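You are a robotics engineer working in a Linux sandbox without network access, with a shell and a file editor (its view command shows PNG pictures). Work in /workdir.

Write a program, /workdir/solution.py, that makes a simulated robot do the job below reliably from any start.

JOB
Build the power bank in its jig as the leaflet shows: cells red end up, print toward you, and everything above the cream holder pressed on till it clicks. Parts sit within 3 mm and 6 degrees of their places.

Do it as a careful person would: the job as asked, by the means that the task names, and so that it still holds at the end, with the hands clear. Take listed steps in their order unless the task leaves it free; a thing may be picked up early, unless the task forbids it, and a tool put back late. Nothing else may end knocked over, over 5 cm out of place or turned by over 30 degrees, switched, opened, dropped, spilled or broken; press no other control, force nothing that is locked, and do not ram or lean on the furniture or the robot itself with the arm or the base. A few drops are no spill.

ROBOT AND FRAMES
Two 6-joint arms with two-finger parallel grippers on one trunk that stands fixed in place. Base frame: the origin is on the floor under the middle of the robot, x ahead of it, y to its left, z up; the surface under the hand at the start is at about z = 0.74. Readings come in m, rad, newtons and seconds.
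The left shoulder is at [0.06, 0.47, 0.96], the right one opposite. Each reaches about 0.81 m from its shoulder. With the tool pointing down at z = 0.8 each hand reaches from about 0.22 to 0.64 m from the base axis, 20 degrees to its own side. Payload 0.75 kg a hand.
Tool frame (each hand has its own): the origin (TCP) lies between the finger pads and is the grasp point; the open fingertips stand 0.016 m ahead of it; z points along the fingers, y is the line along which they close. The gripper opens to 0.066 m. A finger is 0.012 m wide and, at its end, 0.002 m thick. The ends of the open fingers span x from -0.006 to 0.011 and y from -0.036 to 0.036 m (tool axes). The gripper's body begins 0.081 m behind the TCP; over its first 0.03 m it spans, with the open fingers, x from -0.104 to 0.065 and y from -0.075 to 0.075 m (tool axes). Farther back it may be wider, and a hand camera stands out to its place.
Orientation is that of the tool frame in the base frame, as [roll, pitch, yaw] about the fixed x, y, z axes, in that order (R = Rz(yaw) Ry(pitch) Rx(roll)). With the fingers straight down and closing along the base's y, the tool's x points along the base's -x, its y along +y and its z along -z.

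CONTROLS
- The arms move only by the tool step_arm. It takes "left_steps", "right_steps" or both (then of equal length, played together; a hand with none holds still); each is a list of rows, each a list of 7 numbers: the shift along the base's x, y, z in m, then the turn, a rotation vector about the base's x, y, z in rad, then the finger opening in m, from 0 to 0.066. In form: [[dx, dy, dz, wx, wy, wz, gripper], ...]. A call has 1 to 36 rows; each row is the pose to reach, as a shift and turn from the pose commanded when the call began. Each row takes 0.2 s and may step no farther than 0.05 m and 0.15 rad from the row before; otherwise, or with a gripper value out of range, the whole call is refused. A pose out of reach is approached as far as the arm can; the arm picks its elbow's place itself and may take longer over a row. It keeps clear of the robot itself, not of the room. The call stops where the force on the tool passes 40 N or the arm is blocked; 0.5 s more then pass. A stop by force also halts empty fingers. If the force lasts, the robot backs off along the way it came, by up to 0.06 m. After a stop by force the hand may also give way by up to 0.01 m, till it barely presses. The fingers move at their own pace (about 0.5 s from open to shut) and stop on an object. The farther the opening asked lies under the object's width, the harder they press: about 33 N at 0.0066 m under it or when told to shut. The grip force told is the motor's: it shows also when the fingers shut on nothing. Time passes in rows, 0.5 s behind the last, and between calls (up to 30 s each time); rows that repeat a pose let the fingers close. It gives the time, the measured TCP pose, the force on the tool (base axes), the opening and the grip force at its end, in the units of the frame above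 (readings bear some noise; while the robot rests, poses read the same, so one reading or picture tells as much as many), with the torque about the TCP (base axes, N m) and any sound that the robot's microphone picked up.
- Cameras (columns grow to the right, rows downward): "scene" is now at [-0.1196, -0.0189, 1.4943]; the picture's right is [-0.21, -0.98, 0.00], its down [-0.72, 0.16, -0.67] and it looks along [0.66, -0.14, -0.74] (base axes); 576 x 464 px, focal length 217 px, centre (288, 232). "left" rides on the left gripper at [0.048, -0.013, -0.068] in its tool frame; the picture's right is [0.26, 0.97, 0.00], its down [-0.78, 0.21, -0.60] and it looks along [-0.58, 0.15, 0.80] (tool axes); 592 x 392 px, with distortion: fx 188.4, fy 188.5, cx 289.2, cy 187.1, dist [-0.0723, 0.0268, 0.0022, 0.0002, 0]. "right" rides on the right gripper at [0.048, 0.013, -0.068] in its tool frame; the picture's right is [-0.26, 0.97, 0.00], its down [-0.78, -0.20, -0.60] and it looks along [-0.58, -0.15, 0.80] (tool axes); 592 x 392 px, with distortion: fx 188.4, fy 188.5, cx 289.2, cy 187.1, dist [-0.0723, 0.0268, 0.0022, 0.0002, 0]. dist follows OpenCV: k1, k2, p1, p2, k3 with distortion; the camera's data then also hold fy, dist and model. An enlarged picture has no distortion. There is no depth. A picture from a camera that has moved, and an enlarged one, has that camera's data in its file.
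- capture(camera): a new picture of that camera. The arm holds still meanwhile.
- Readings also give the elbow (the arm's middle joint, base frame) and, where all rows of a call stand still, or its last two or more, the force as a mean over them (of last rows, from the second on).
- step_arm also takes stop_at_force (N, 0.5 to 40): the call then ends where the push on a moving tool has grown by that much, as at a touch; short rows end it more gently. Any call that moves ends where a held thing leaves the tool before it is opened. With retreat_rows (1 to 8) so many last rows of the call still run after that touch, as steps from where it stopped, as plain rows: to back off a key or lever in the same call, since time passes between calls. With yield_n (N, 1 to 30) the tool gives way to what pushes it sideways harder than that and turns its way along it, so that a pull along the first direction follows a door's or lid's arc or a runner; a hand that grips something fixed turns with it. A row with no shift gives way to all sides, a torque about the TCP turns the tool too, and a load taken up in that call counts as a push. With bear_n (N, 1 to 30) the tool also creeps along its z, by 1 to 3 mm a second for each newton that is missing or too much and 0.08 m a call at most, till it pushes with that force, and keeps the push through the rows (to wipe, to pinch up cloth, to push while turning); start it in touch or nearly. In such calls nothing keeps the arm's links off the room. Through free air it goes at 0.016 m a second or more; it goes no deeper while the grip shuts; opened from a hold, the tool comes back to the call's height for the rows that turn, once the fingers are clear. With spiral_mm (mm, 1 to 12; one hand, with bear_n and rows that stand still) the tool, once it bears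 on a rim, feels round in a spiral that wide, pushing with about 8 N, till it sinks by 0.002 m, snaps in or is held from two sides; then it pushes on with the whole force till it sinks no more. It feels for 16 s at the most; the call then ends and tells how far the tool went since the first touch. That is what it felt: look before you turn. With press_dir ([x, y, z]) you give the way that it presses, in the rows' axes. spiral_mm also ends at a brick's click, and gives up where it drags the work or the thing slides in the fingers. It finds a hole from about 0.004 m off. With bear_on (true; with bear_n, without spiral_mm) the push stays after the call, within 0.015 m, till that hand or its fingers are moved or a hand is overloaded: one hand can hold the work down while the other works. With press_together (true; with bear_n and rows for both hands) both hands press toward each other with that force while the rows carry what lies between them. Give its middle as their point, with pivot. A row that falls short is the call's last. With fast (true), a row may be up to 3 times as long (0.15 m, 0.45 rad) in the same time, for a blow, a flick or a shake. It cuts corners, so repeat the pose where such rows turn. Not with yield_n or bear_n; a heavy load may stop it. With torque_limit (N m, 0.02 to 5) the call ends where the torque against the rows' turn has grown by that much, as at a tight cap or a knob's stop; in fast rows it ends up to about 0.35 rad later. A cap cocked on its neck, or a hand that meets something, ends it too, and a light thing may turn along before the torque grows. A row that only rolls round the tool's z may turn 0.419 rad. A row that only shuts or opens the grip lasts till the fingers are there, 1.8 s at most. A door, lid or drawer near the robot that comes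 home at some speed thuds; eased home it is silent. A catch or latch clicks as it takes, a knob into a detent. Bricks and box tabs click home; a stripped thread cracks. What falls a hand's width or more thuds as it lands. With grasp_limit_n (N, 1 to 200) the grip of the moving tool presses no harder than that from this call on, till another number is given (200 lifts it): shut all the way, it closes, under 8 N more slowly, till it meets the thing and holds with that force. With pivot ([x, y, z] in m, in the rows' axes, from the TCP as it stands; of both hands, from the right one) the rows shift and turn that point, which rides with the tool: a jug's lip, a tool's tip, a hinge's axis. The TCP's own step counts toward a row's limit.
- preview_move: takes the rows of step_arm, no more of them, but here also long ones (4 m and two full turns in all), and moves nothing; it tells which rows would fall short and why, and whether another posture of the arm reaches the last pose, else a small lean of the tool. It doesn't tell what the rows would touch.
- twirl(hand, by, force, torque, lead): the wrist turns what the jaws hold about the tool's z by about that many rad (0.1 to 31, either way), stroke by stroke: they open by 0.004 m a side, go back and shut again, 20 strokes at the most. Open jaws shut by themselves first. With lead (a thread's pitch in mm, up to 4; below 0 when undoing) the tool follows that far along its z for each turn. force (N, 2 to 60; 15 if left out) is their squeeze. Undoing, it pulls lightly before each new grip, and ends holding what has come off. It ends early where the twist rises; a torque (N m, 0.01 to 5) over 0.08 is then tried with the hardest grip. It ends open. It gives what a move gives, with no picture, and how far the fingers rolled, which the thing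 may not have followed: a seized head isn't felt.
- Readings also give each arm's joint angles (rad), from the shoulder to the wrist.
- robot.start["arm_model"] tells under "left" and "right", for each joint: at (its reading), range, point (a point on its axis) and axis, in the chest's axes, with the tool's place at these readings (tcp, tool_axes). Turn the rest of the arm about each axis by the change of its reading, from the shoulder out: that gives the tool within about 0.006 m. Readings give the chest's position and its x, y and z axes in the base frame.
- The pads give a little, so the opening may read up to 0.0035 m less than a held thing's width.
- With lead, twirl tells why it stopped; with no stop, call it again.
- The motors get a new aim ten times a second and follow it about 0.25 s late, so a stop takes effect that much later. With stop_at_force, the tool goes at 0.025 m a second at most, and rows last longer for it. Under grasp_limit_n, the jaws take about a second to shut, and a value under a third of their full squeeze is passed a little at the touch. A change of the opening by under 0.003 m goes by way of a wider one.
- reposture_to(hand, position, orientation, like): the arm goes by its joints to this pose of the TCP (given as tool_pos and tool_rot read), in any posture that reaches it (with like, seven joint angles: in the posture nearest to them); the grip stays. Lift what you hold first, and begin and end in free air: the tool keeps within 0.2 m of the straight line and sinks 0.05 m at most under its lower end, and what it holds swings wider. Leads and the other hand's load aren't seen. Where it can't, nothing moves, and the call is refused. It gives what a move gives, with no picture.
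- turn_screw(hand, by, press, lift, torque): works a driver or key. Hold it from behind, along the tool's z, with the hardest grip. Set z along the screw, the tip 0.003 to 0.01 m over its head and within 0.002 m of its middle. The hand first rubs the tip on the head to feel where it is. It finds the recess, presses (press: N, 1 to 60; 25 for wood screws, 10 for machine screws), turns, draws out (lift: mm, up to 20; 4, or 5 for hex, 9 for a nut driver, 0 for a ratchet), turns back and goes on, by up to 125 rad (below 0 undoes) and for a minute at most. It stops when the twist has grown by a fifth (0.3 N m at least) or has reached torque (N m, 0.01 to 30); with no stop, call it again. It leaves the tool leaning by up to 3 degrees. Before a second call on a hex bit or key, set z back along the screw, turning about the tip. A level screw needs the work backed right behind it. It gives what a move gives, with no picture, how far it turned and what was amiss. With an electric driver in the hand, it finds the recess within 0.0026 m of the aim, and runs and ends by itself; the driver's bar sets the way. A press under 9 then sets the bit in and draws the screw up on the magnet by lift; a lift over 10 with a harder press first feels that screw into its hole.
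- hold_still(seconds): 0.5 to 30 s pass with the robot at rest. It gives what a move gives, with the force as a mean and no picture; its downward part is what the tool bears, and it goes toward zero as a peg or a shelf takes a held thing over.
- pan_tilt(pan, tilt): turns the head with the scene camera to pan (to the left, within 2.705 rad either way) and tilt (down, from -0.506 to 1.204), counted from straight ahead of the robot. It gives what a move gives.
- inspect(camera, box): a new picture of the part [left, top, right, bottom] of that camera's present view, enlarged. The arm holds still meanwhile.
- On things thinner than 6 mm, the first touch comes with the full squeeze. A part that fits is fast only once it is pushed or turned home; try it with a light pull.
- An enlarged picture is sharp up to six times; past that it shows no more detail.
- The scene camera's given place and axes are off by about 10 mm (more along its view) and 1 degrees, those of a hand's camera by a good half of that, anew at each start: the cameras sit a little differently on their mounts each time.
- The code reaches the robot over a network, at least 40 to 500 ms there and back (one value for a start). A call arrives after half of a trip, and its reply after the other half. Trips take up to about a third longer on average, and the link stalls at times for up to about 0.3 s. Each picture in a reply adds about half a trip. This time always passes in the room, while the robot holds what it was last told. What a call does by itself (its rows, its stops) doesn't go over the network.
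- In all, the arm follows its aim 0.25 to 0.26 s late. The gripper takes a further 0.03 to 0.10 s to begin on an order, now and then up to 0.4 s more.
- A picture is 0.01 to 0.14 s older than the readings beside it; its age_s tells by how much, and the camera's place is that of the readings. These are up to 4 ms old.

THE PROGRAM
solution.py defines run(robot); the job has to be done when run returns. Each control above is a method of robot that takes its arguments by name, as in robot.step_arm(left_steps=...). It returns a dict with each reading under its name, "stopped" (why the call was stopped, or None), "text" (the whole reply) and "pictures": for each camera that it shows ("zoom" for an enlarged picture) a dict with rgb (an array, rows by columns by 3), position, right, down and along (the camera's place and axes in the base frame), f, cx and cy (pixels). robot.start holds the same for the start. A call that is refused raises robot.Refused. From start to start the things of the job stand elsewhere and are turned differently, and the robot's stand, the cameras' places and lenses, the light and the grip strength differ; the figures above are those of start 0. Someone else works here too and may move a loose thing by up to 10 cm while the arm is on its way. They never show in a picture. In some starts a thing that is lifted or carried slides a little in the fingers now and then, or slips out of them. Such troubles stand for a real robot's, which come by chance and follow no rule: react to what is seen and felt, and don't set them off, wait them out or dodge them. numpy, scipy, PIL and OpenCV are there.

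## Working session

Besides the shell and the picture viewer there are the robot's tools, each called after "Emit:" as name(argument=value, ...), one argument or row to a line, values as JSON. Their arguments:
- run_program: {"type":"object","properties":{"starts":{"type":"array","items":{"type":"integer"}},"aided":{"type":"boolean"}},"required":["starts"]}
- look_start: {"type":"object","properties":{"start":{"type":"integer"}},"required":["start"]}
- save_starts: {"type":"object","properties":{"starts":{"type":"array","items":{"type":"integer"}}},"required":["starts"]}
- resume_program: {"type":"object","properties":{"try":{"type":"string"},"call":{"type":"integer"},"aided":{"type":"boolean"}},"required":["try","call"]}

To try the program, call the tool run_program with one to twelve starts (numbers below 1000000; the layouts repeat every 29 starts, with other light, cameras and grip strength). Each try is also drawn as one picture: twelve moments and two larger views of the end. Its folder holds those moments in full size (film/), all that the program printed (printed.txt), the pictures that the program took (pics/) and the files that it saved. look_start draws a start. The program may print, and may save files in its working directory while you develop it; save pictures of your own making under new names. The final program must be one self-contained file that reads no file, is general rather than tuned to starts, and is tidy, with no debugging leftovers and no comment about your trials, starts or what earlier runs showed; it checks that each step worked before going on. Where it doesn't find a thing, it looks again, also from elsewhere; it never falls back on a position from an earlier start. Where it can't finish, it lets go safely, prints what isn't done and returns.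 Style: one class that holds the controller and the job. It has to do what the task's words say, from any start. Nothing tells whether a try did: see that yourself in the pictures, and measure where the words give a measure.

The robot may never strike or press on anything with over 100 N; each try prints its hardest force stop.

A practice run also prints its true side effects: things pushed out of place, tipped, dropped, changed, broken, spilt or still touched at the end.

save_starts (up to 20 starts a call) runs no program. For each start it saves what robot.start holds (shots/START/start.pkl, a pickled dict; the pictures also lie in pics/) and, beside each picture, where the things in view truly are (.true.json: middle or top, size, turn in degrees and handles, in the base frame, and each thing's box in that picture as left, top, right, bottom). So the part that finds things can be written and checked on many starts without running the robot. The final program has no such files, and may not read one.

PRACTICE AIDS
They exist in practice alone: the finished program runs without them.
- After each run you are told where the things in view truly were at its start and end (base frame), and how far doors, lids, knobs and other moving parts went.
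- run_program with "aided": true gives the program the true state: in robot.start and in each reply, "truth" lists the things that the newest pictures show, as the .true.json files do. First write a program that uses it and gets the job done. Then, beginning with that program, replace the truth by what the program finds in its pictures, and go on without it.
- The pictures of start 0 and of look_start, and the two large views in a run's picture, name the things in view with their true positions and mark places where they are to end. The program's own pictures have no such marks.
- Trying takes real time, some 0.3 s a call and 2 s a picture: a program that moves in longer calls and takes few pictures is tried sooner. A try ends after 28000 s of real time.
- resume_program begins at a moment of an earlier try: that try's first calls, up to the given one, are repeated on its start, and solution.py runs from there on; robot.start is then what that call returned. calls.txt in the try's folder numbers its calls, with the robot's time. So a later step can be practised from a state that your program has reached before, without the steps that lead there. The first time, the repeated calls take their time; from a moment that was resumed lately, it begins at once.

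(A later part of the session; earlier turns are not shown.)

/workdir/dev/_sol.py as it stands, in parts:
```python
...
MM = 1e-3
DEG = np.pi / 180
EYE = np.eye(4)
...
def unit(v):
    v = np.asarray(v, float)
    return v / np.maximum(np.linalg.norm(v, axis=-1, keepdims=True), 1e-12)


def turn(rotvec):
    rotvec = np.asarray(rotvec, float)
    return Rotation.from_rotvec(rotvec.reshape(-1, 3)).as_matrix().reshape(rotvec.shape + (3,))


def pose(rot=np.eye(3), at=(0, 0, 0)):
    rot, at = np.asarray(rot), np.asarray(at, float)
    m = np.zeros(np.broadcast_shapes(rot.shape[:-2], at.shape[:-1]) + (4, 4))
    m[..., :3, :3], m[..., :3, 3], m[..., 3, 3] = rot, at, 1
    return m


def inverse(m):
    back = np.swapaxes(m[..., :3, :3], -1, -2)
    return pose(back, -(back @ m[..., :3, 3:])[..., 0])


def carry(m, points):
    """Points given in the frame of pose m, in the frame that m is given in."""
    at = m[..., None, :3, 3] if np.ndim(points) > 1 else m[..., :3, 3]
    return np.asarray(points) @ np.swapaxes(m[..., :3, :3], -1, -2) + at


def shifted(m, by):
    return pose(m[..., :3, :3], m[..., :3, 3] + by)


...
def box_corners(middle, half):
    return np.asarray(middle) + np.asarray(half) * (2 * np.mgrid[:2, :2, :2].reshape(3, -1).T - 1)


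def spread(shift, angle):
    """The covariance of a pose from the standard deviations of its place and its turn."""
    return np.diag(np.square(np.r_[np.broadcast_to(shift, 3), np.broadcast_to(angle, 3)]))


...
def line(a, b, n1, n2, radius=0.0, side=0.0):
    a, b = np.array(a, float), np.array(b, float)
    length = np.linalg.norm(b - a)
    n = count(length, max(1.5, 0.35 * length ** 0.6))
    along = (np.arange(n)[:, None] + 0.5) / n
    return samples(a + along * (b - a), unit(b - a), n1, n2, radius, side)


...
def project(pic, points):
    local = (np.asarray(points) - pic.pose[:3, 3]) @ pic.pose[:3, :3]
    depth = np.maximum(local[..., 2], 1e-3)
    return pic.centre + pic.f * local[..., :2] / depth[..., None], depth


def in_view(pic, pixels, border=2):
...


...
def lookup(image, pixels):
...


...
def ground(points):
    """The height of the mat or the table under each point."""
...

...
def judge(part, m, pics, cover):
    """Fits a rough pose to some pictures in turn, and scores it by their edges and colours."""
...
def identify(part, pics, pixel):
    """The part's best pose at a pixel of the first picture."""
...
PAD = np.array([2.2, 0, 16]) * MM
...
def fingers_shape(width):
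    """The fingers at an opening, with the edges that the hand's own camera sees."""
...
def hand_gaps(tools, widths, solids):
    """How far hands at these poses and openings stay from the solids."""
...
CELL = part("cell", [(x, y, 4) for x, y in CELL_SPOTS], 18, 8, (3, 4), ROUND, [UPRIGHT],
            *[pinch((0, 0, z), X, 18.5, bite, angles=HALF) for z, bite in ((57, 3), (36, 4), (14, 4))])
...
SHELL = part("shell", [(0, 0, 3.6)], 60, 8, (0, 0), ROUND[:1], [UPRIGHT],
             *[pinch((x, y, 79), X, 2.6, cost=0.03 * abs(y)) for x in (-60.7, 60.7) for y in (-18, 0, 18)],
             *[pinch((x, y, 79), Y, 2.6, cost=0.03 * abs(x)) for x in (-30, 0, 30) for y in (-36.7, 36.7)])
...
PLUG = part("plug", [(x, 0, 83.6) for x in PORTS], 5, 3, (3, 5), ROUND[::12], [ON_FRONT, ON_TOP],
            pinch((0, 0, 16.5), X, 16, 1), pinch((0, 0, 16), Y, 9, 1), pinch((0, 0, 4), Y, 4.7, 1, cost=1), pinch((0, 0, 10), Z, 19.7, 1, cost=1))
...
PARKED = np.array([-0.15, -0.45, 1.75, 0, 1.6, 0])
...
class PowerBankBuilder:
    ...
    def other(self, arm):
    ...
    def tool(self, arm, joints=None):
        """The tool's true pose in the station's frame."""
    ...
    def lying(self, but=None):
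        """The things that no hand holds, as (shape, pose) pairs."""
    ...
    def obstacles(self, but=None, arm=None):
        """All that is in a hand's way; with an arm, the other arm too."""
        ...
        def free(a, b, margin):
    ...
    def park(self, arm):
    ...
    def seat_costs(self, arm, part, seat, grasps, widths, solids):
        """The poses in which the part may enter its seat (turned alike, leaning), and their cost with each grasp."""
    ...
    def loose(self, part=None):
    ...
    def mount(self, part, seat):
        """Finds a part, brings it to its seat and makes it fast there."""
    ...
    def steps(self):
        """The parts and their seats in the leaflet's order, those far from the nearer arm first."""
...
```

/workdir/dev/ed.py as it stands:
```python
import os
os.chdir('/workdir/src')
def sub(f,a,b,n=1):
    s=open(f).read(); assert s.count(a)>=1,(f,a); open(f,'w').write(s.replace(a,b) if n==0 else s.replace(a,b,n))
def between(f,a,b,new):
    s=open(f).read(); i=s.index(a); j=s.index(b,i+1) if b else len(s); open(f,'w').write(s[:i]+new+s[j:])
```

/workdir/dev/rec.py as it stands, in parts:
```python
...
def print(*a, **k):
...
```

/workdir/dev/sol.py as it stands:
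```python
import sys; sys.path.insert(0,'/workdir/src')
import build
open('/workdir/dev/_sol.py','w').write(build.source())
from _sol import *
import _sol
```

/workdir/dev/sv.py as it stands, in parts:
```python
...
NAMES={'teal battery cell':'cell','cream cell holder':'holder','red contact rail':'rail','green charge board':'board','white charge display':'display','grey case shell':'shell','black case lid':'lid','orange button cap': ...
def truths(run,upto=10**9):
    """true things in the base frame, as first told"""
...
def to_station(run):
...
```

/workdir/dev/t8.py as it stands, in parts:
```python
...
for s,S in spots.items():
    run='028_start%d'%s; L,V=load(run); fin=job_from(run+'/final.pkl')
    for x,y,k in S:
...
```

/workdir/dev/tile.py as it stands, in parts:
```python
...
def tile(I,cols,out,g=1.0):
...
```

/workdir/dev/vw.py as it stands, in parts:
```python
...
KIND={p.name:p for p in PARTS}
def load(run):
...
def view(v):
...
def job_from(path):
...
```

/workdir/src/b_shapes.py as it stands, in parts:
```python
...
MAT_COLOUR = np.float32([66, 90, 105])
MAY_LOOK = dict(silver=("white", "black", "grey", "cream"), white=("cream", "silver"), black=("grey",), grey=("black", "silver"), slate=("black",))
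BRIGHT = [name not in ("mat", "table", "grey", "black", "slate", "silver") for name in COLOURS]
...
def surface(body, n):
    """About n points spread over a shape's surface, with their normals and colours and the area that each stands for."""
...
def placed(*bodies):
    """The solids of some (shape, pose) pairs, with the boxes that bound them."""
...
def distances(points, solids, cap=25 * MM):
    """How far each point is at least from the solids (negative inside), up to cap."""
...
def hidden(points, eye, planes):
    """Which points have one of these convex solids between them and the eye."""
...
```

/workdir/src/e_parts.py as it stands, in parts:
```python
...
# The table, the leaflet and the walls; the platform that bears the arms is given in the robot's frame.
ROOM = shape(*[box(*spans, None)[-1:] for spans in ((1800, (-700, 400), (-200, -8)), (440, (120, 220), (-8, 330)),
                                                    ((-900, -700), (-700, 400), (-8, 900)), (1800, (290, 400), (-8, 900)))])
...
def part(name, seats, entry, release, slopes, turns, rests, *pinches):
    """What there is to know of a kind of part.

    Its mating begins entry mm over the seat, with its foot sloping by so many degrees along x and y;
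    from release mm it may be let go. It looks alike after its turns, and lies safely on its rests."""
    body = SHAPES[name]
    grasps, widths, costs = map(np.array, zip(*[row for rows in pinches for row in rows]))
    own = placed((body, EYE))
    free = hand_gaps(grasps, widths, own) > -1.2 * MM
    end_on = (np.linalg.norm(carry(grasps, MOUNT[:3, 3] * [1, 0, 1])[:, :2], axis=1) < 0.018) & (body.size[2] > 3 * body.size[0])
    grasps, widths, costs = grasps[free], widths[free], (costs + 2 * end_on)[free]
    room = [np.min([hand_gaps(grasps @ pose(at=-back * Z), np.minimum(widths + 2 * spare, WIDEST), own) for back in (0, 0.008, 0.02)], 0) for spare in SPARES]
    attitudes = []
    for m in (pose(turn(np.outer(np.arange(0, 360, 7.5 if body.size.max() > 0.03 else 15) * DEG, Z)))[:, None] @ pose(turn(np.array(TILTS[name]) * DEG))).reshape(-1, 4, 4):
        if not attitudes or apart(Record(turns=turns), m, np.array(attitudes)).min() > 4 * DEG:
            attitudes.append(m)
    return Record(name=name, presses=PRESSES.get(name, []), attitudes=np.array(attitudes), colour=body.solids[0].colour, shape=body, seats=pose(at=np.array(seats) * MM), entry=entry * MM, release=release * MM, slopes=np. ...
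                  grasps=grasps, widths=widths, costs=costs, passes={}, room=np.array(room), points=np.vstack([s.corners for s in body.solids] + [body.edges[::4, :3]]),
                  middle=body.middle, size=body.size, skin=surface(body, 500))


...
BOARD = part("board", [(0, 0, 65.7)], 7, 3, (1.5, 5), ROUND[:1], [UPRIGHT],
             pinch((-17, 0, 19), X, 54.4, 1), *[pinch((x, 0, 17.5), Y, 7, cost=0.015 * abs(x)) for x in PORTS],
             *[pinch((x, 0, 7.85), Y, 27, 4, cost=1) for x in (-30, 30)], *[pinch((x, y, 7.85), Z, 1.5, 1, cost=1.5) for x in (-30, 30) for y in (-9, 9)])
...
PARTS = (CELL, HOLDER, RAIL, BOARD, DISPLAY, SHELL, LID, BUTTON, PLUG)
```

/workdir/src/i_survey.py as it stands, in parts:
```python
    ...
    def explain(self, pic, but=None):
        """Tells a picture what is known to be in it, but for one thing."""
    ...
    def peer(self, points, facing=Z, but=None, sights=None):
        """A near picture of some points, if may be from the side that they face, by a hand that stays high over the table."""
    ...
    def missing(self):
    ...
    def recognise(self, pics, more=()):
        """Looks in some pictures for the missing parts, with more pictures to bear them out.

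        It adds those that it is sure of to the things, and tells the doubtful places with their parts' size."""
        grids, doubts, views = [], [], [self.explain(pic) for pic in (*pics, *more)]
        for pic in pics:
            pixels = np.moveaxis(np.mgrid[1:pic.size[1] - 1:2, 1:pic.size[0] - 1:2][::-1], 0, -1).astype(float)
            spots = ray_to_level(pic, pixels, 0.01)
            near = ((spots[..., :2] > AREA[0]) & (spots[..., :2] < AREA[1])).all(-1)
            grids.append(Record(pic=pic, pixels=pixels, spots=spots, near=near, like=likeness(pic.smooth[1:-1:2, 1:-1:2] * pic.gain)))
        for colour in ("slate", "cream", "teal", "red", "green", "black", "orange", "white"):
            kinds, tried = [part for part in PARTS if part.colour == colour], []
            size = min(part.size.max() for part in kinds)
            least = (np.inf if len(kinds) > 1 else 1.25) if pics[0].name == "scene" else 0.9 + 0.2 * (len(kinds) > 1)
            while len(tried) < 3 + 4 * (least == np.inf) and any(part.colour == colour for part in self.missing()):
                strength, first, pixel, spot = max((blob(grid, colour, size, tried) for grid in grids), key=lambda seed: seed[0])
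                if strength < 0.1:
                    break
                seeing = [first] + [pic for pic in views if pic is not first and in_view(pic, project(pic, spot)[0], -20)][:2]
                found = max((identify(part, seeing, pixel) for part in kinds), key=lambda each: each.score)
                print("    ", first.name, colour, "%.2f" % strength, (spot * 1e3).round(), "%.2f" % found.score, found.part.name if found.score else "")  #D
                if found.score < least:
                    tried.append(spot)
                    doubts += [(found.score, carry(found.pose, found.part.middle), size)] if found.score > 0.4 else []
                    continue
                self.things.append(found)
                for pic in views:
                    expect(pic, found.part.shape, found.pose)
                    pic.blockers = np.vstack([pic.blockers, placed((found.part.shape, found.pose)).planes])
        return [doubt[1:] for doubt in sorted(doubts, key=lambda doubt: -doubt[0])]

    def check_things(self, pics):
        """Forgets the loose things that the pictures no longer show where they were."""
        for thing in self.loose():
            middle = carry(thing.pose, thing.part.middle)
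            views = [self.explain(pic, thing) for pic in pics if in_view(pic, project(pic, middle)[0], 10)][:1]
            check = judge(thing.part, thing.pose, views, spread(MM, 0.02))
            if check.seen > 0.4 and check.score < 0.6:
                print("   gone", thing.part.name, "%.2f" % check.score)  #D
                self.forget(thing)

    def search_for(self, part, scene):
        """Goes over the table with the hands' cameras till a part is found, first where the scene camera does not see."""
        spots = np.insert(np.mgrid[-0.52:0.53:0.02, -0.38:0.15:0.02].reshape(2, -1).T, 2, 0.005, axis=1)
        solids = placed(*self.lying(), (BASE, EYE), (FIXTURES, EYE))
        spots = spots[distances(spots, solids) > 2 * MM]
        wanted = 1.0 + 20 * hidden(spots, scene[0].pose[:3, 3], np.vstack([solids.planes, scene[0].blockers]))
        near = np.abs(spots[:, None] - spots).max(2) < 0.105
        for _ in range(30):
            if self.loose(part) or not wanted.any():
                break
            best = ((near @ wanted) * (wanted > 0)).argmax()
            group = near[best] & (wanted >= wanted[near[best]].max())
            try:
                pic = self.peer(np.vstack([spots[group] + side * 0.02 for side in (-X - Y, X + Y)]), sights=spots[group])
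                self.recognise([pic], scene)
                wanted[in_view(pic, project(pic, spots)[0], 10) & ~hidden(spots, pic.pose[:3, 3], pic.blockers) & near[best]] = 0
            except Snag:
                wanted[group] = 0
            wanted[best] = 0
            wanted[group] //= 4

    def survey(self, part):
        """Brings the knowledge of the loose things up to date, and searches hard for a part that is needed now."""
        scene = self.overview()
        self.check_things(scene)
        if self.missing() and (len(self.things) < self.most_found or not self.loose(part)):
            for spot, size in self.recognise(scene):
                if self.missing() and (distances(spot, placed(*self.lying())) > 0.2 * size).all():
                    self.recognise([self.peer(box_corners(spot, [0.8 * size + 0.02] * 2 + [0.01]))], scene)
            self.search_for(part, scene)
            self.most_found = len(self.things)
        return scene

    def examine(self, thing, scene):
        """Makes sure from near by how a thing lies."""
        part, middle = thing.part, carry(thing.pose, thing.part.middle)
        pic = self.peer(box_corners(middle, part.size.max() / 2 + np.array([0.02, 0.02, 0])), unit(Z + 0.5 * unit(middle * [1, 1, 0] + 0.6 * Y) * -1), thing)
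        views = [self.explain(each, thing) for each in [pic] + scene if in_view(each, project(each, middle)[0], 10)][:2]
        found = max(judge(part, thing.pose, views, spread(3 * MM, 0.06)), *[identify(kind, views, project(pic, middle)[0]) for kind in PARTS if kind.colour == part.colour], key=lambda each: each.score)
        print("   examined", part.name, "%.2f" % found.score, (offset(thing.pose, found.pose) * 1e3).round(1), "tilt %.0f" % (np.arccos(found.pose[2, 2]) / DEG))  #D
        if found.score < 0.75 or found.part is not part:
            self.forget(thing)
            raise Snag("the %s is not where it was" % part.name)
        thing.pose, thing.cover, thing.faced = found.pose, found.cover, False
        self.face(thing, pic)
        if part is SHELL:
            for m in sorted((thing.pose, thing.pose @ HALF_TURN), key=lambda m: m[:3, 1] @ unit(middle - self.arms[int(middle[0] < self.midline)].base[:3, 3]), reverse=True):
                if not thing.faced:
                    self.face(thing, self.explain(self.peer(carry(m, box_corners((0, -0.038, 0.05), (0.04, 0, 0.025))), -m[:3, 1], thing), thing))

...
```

View /workdir/pics/a.png

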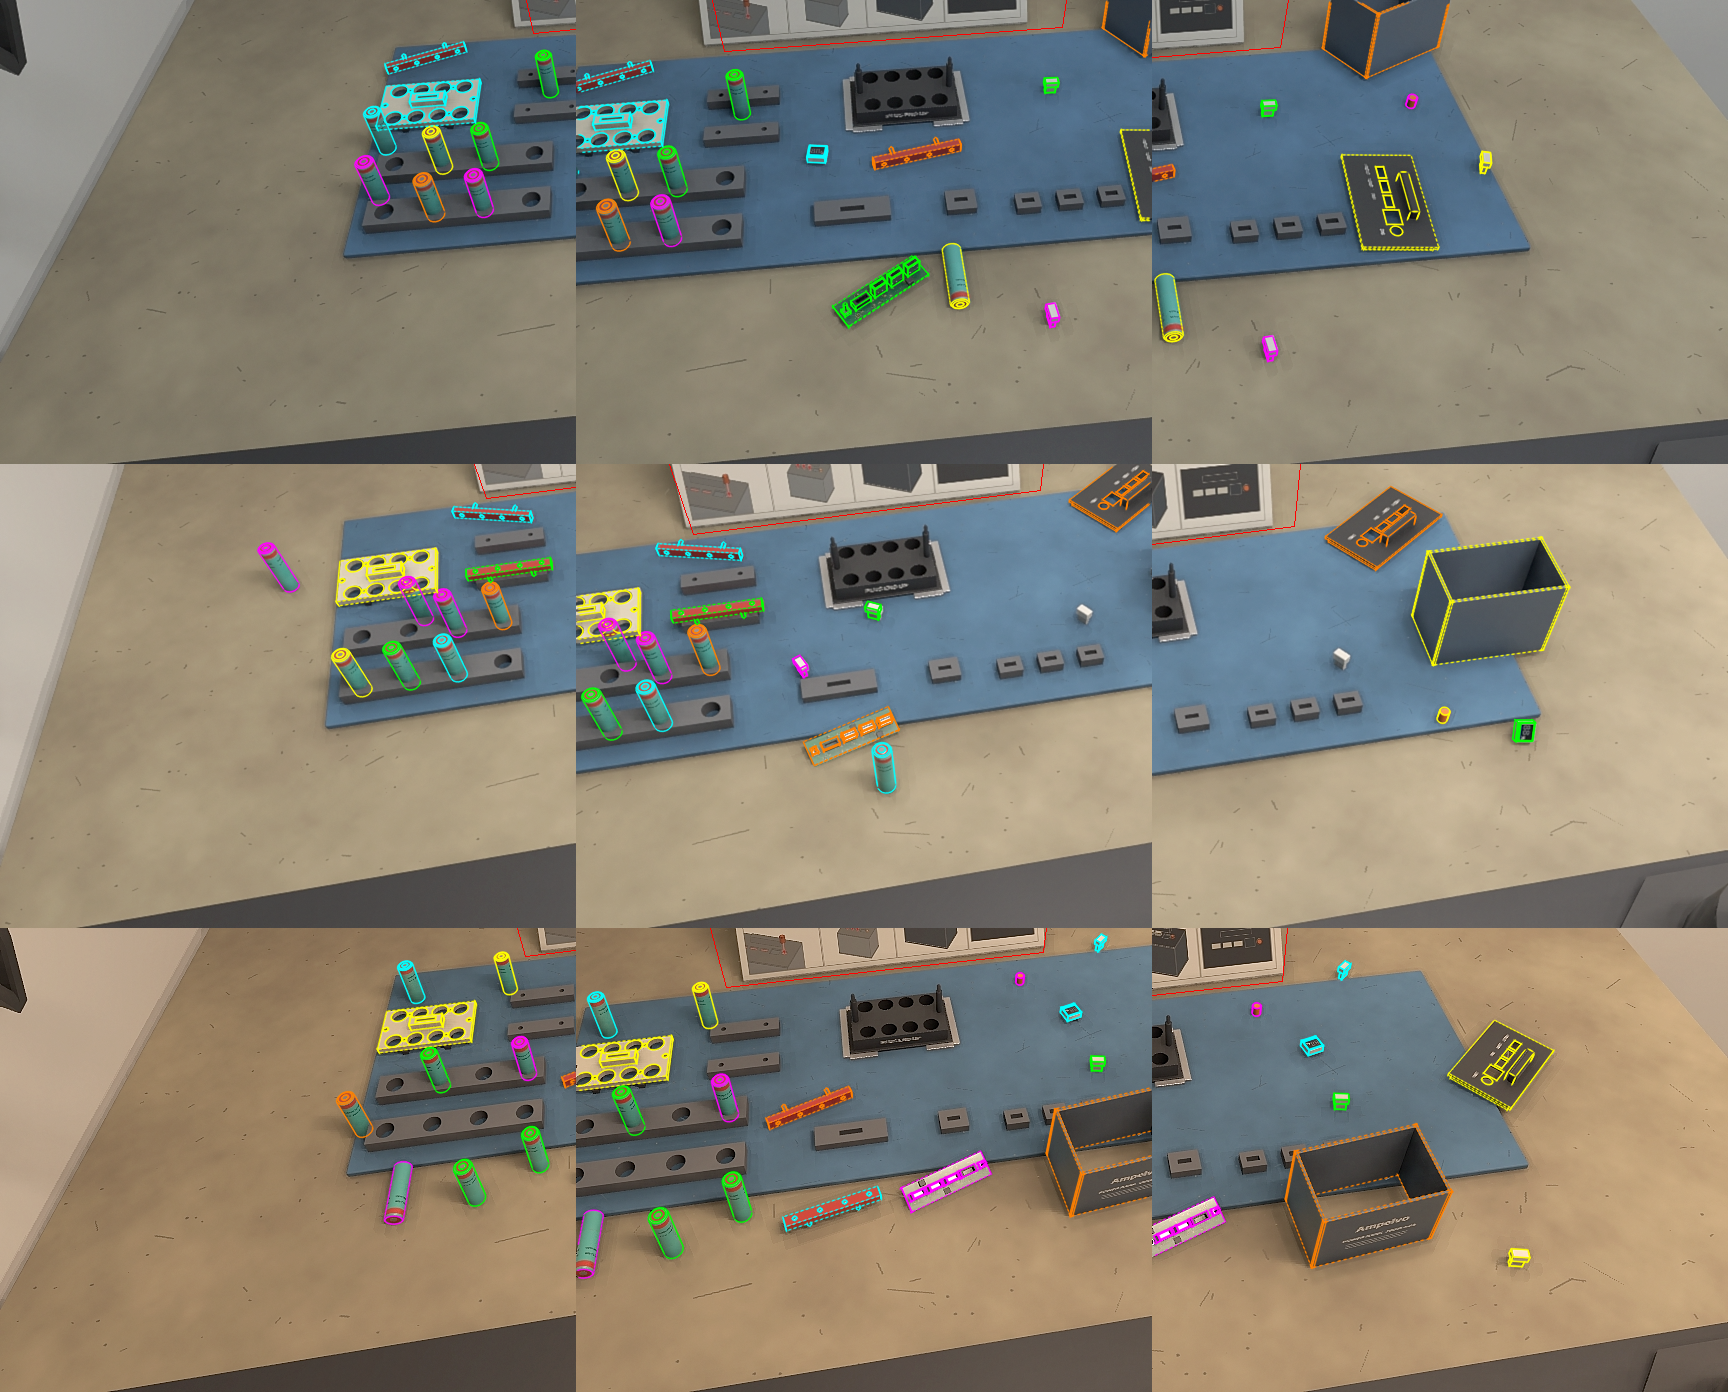

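```bash
cd /workdir/dev; export OMP_NUM_THREADS=1; rm -f ../pics/a.png; python3 - <<'E'
from vw import *
import glob,os
ims=[]
for run in ['028_start%d'%i for i in range(10)]+['029_start%d'%i for i in range(10,19)]:
    L,V=load(run); sc=[n for n in V if V[n]['arm'] is None and n>44][:3]
    xs,ys=np.meshgrid(np.arange(-.4,.4,.001),np.arange(.17,.09,-.001)); out=np.zeros(xs.shape+(3,),np.uint8)
    for n in (sc[0],sc[2],sc[1]):
        p=view(V[n]); px=project(p,np.dstack([xs,ys,xs*0-.008]))[0]; ok=in_view(p,px)
        out[ok]=lookup(p.rgb,px)[ok][:,::-1]
    for x in range(0,800,100): cv2.line(out,(x,70),(x,80),(0,0,255))
    cv2.line(out,(0,50),(20,50),(0,0,255)); cv2.putText(out,run[9:],(4,16),0,.5,(0,255,255),1); ims.append(out)
ims.append(ims[0]*0)
tile(ims,2,'/workdir/pics/a.png')
E
```

```text
(no output)
```

View /workdir/pics/a.png

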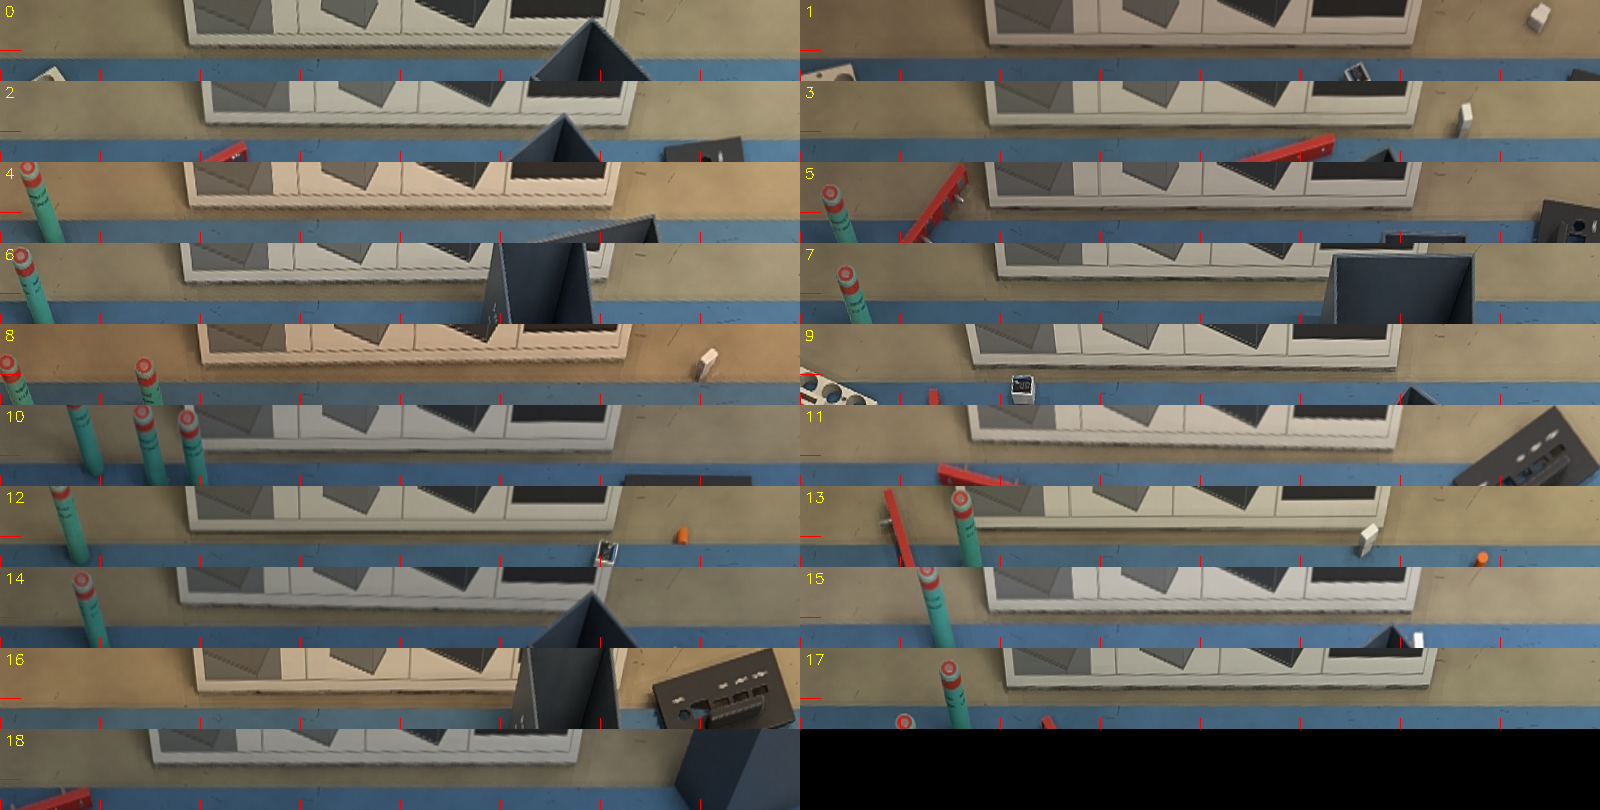

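```bash
cd /workdir/dev; export OMP_NUM_THREADS=1; cat > /tmp/e.py <<'E'
from ed import *
sub('e_parts.py','(440, (120, 220), (-8, 330))','((-262, 245), (121, 220), (-8, 330))')
sub('b_shapes.py','white=("cream", "silver"),','white=("cream", "silver"), cream=("white",),')
sub('i_survey.py','''        It adds those that it is sure of to the things, and tells the doubtful places with their parts' size."""''','''        It adds those that it is sure of to the things, and tells the doubtful ones, the likeliest first."""''')
sub('i_survey.py','''least = (np.inf if len(kinds) > 1 else 1.25) if pics[0].name == "scene" else 0.9 + 0.2 * (len(kinds) > 1)''','''least = np.inf if len(kinds) > 1 else 1.25''')
sub('i_survey.py','strength < 0.1','strength < 0.07')
sub('i_survey.py','doubts += [(found.score, carry(found.pose, found.part.middle), size)] if found.score > 0.4 else []','doubts += [found] * (found.score > 0.5)')
sub('i_survey.py','return [doubt[1:] for doubt in sorted(doubts, key=lambda doubt: -doubt[0])]','return sorted(doubts, key=lambda doubt: -doubt.score)')
sub('i_survey.py','    def check_things(','''    def scrutinise(self, guess, scene):
        """What a guess turns out to be from near by, and the picture that shows it."""
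        part, middle = guess.part, carry(guess.pose, guess.part.middle)
        pic = self.peer(box_corners(middle, part.size.max() / 2 + np.array([0.02, 0.02, 0])), unit(Z - 0.5 * unit(middle * [1, 1, 0] + 0.6 * Y)), guess)
        views = [self.explain(each, guess) for each in [pic] + scene if in_view(each, project(each, middle)[0], 10)][:2]
        options = [identify(kind, views, project(views[0], middle)[0]) for kind in PARTS if kind.colour == part.colour and views]
        return max([judge(part, guess.pose, views, spread(3 * MM, 0.06))] + options, key=lambda each: each.score), pic

    def clear_up(self, doubts, scene):
        """Takes a near look at doubtful things while parts of their colour are missing."""
        for guess in doubts:
            if any(part.colour == guess.part.colour for part in self.missing()) and self.is_vacant(guess):
                found = self.scrutinise(guess, scene)[0]
                print("   doubt", guess.part.name, "%.2f" % guess.score, (guess.pose[:3, 3] * 1e3).round(), found.part.name, "%.2f" % found.score)  #D
                if found.score > (1.1 if found.part.colour == "white" else 0.85) and self.is_vacant(found):
                    self.things.append(found)

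    def is_vacant(self, guess):
        """Whether no known thing lies where a guess has its middle."""
        return distances(carry(guess.pose, guess.part.middle), placed(*self.lying())) > 0.3 * min(guess.part.size.min(), 0.02)

    def check_things(''')
sub('i_survey.py','self.recognise([pic], scene)\n                wanted[in_view(pic, project(pic, spots)[0], 10) & ~hidden(spots, pic.pose[:3, 3], pic.blockers) & near[best]] = 0',
 'self.clear_up([guess for guess in self.recognise([pic], scene) if guess.part.colour == part.colour], scene)\n                wanted[in_view(pic, project(pic, spots)[0], 10) & ~hidden(spots, pic.pose[:3, 3], pic.blockers) & near[best]] = 0')
between('i_survey.py','            for spot, size in self.recognise(scene):','            self.search_for','            self.clear_up(self.recognise(scene), scene)\n')
between('i_survey.py','        part, middle = thing.part, carry(thing.pose, thing.part.middle)\n        pic = self.peer','        print("   examined"','        part, middle = thing.part, carry(thing.pose, thing.part.middle)\n        found, pic = self.scrutinise(thing, scene)\n')
# two-way check of grasps against the part itself
sub('e_parts.py','''    free = hand_gaps(grasps, widths, own) > -1.2 * MM
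''','''    free, dense = hand_gaps(grasps, widths, own) > -1.2 * MM, surface(body, 3000).points
    for width in set(widths):
        free[widths == width] &= distances(carry(inverse(grasps[widths == width]), dense), placed((fingers_shape(width), EYE)), MM).min(1) > -0.7 * MM
''')
E
PYTHONPATH=. python3 /tmp/e.py; time python3 -c "
from sol import *
for p in PARTS: print(p.name,len(p.grasps))
for g,w in zip(BOARD.grasps,BOARD.widths):
    if abs(w-.007)<1e-6 and abs(carry(g,PAD)[0]-.003)<.004: print(g[:3,2].round(2))
" | head -40; sed -n '/def examine/,$p' ../src/i_survey.py
```

```text
cell 78
holder 57
rail 316
board 264
display 148
shell 171
lid 77
button 54
plug 170
[ 0.  0. -1.]
[ 0.  0. -1.]
[-0.26  0.   -0.97]
[-0.26  0.   -0.97]
[-0.5   0.   -0.87]
[-0.5   0.   -0.87]
[-0.71  0.   -0.71]
[-0.71  0.   -0.71]
[-0.87  0.   -0.5 ]
[-0.87  0.   -0.5 ]
[-0.97  0.   -0.26]
[ 0.97  0.   -0.26]
[ 0.87  0.   -0.5 ]
[ 0.87  0.   -0.5 ]
[ 0.71  0.   -0.71]
[ 0.71  0.   -0.71]
[ 0.5   0.   -0.87]
[ 0.5   0.   -0.87]
[ 0.26  0.   -0.97]
[ 0.26  0.   -0.97]
    def examine(self, thing, scene):
        """Makes sure from near by how a thing lies."""
        part, middle = thing.part, carry(thing.pose, thing.part.middle)
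        found, pic = self.scrutinise(thing, scene)
        print("   examined", part.name, "%.2f" % found.score, (offset(thing.pose, found.pose) * 1e3).round(1), "tilt %.0f" % (np.arccos(found.pose[2, 2]) / DEG))  #D
        if found.score < 0.75 or found.part is not part:
            self.forget(thing)
            raise Snag("the %s is not where it was" % part.name)
        thing.pose, thing.cover, thing.faced = found.pose, found.cover, False
        self.face(thing, pic)
        if part is SHELL:
            for m in sorted((thing.pose, thing.pose @ HALF_TURN), key=lambda m: m[:3, 1] @ unit(middle - self.arms[int(middle[0] < self.midline)].base[:3, 3]), reverse=True):
                if not thing.faced:
                    self.face(thing, self.explain(self.peer(carry(m, box_corners((0, -0.038, 0.05), (0.04, 0, 0.025))), -m[:3, 1], thing), thing))

    def face(self, thing, pic):
        """Tells the front of the shell or the display from its back, if the picture shows which is which."""
        right = faces_right(thing.part, thing.pose, pic) if thing.part in (SHELL, DISPLAY) and not thing.faced else None
        if right is not None:
            thing.faced = True
            self.put(thing, thing.pose if right else thing.pose @ HALF_TURN)
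real	0m2.050s
user	0m1.816s
sys	0m0.200s
```

```bash
cd /workdir/dev; export OMP_NUM_THREADS=1; cat > ideal.py <<'E'
"""ideal.py [-v] starts... : the planner on surveyed layouts with a perfect robot"""
from sv import *
import _sol, time, traceback, os, builtins
VERB='-v' in sys.argv
if not VERB: _sol.print=lambda *a,**k:None
def layout(s):
    runs=[r for r in ('029_start%d'%s,'028_start%d'%s) if os.path.exists('/workdir/runs/'+r)]
    job=job_from(runs[0]+'/final.pkl'); S=to_station(runs[0])
    if s==3: job.things=[t for t in job.things if np.linalg.norm(t.pose[:2,3]-[.312,-.087])>.02]+[mk(PLUG,257,112,-8,20)]
    if s==11: job.things.append(mk(PLUG,205,-115,0,40))
    for t in job.things:
        if t.part is CELL and t.pose[2,2]<-.9: t.pose=pose(at=np.r_[t.pose[:2,3],0])
    for o in truths(runs[0]):
        part=KIND[NAMES[o['name']]]; c=carry(S,np.array(o['centre']))
        if not any(t.part is part and np.linalg.norm(carry(t.pose,part.middle)-c)<.02 for t in job.things):
            R=turn(Z*(o['yaw']+90)*DEG)@turn(X*o['tilt']*DEG); job.things.append(Record(part=part,pose=pose(R,c-R@part.middle),mishaps=0,seated=False,faced=True))
    for t in job.things:
        t.faced=True
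        if t.part is SHELL and t.pose[2,2]>.999: t.pose=shifted(t.pose,Z*((ground(carry(t.pose,t.part.points))-carry(t.pose,t.part.points)[:,2]).max()))
    return job
def mk(part,x,y,z,yaw): return Record(part=part,pose=pose(turn(Z*yaw*DEG),np.array([x,y,z])*MM),mishaps=0,seated=False,faced=True)
_sol.locate=lambda body,start,pic,cover,tries=0: Record(pose=start,seems=start,match=1.0,seen=99,cover=cover)
class Bot:
    n=0
    class Refused(Exception): pass
class Ideal(PowerBankBuilder):
    def lead(self,arm,joints,ways): return np.zeros(6)
    def trace(self,*a): pass
    def moved(self,arm,j):
        self.robot.n+=1; arm.joints=arm.aim=np.array(j)
        if arm.held:
            arm.held.pose=self.tool(arm)@inverse(arm.grasp)
        return {'stopped':None,arm.name+'_force':0}
    def play(self,arm,aims,width=None,**o):
        if width is not None: arm.width=width; arm.opening=max(width,self.pending if width==0 else 0)
        return self.moved(arm,aims[-1])
    def swing(self,arm,joints,splits=2): self.moved(arm,joints)
    def look(self,arm,points=None):
        self.robot.n+=1; return Record(hands=[],pose=EYE,blockers=None)
    def face(self,*a): pass
    def survey(self,part):
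        for a in self.arms: self.park(a)
        self.robot.n+=3; return []
    def examine(self,thing,scene): self.robot.n+=4
    def grasp(self,arm,thing,pick,*a):
        self.pending=pick.width; self.acts.append(('T' if self.other(arm).held else 'P')+arm.name[0]+('%.0f'%pick.cost if pick.cost>12 else '')+('~%d'%(pick.twist/DEG) if getattr(pick,'twist',0) else ''))
        try: return super().grasp(arm,thing,pick,*a)
        finally: self.pending=0
    def set_down(self,arm,goal,*a):
        self.acts.append('R'+('' if arm.held.part is self.now else '('+arm.held.part.name+')')); return super().set_down(arm,goal,*a)
    def insert(self,arm,goal,seat):
        c=self.seat_costs(arm,arm.held.part,seat,arm.grasp[None],np.array([arm.grip_width]),self.obstacles())[1].min()
        self.acts.append('I%.0f'%c); thing=arm.held; super().insert(arm,goal,seat); thing.pose=seat
    def push(self,*a):
        self.robot.n+=2
        if not any(a.held for a in self.arms): self.sounds.append('snap')
def evaluate(s,only=None):
    job=layout(s); job.__class__=Ideal; job.robot=Bot(); job.sounds=[]; job.pending=0; out=[]; t0=time.time()
    for part,seat in job.steps():
        job.acts=[]; job.now=part
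        if only and part.name not in only: ok=False
        else:
            if VERB: print('==',part.name)
            n=len(out); 
            try: job.mount(part,seat); ok=True
            except Snag as e: ok=False; job.acts.append('!!%s!!'%e)
            out.append(part.name[:2]+':'+''.join(a+',' for a in job.acts)[:-1])
        if not ok:
            t=next((a.held for a in job.arms if a.held),None) or min(job.loose(part),key=lambda t:-t.pose[0,3])
            for a in job.arms: a.held=None; job.moved(a,PARKED); a.base=a.home
            t.pose=seat; t.seated=True
    print(s,'calls',job.robot.n,'cpu %.0f'%(time.time()-t0),' '.join(out),flush=True)
if __name__=='__main__':
    only=[a for a in sys.argv[1:] if a in KIND]
    for s in [int(a) for a in sys.argv[1:] if a.isdigit()] or range(19): evaluate(s,only)
E
cat ../src/j_job.py | head -5; grep -n "def grasp" -A3 ../src/h_handle.py
```

```text
    # ------------------------------------------------------------ the job

    def secure(self, arm, thing, seat, clicks):
        """Presses a thing that lies in its seat till it clicks."""
        part = thing.part
38:    def grasp(self, arm, thing, grasp, width, opening, doubt):
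39-        """Comes up to a thing, takes aim by the hand's camera and closes the fingers on it."""
40-        body, back = thing.part.shape, pose(at=-RUN_IN * Z)
41-        self.grip(arm, opening)
```

```bash
cd /workdir; wc -l src/*; ls dev
```

```text
    82 src/a_pose.py
   201 src/b_shapes.py
     9 src/build.py
   195 src/c_vision.py
   171 src/c_zcolour.py
   120 src/d_arm.py
   135 src/e_parts.py
   351 src/f_job.py
   118 src/g_plan.py
   284 src/h_handle.py
   175 src/i_survey.py
    54 src/j_job.py
  1895 total
_sol.py
an.py
an2.py
an3.py
base_ps.pkl
cal.pkl
cmp.py
col1.py
colours1.pkl
crop.py
d1.py
d2.py
d3.py
e1.py
e2.py
e3.py
ed.py
ev.py
f1.py
f2.py
geo.py
go.sh
hand0.py
ideal.py
kin.py
lk.py
m1.py
m2.py
m3.py
m4.py
m5.py
m6.py
m7.py
m8.py
met.py
old
p1.py
p2.py
per1.py
pm.py
q.py
rec.py
sh1.py
sol.py
station.py
station_P.pkl
sv.py
t2.py
t3.py
t4.py
t5.py
t6.py
t7.py
t8.py
tile.py
util.py
vw.py
x1.py
x10.py
x2.py
x3.py
x4.py
x5.py
x6.py
x7.py
x8.py
x9.py
```

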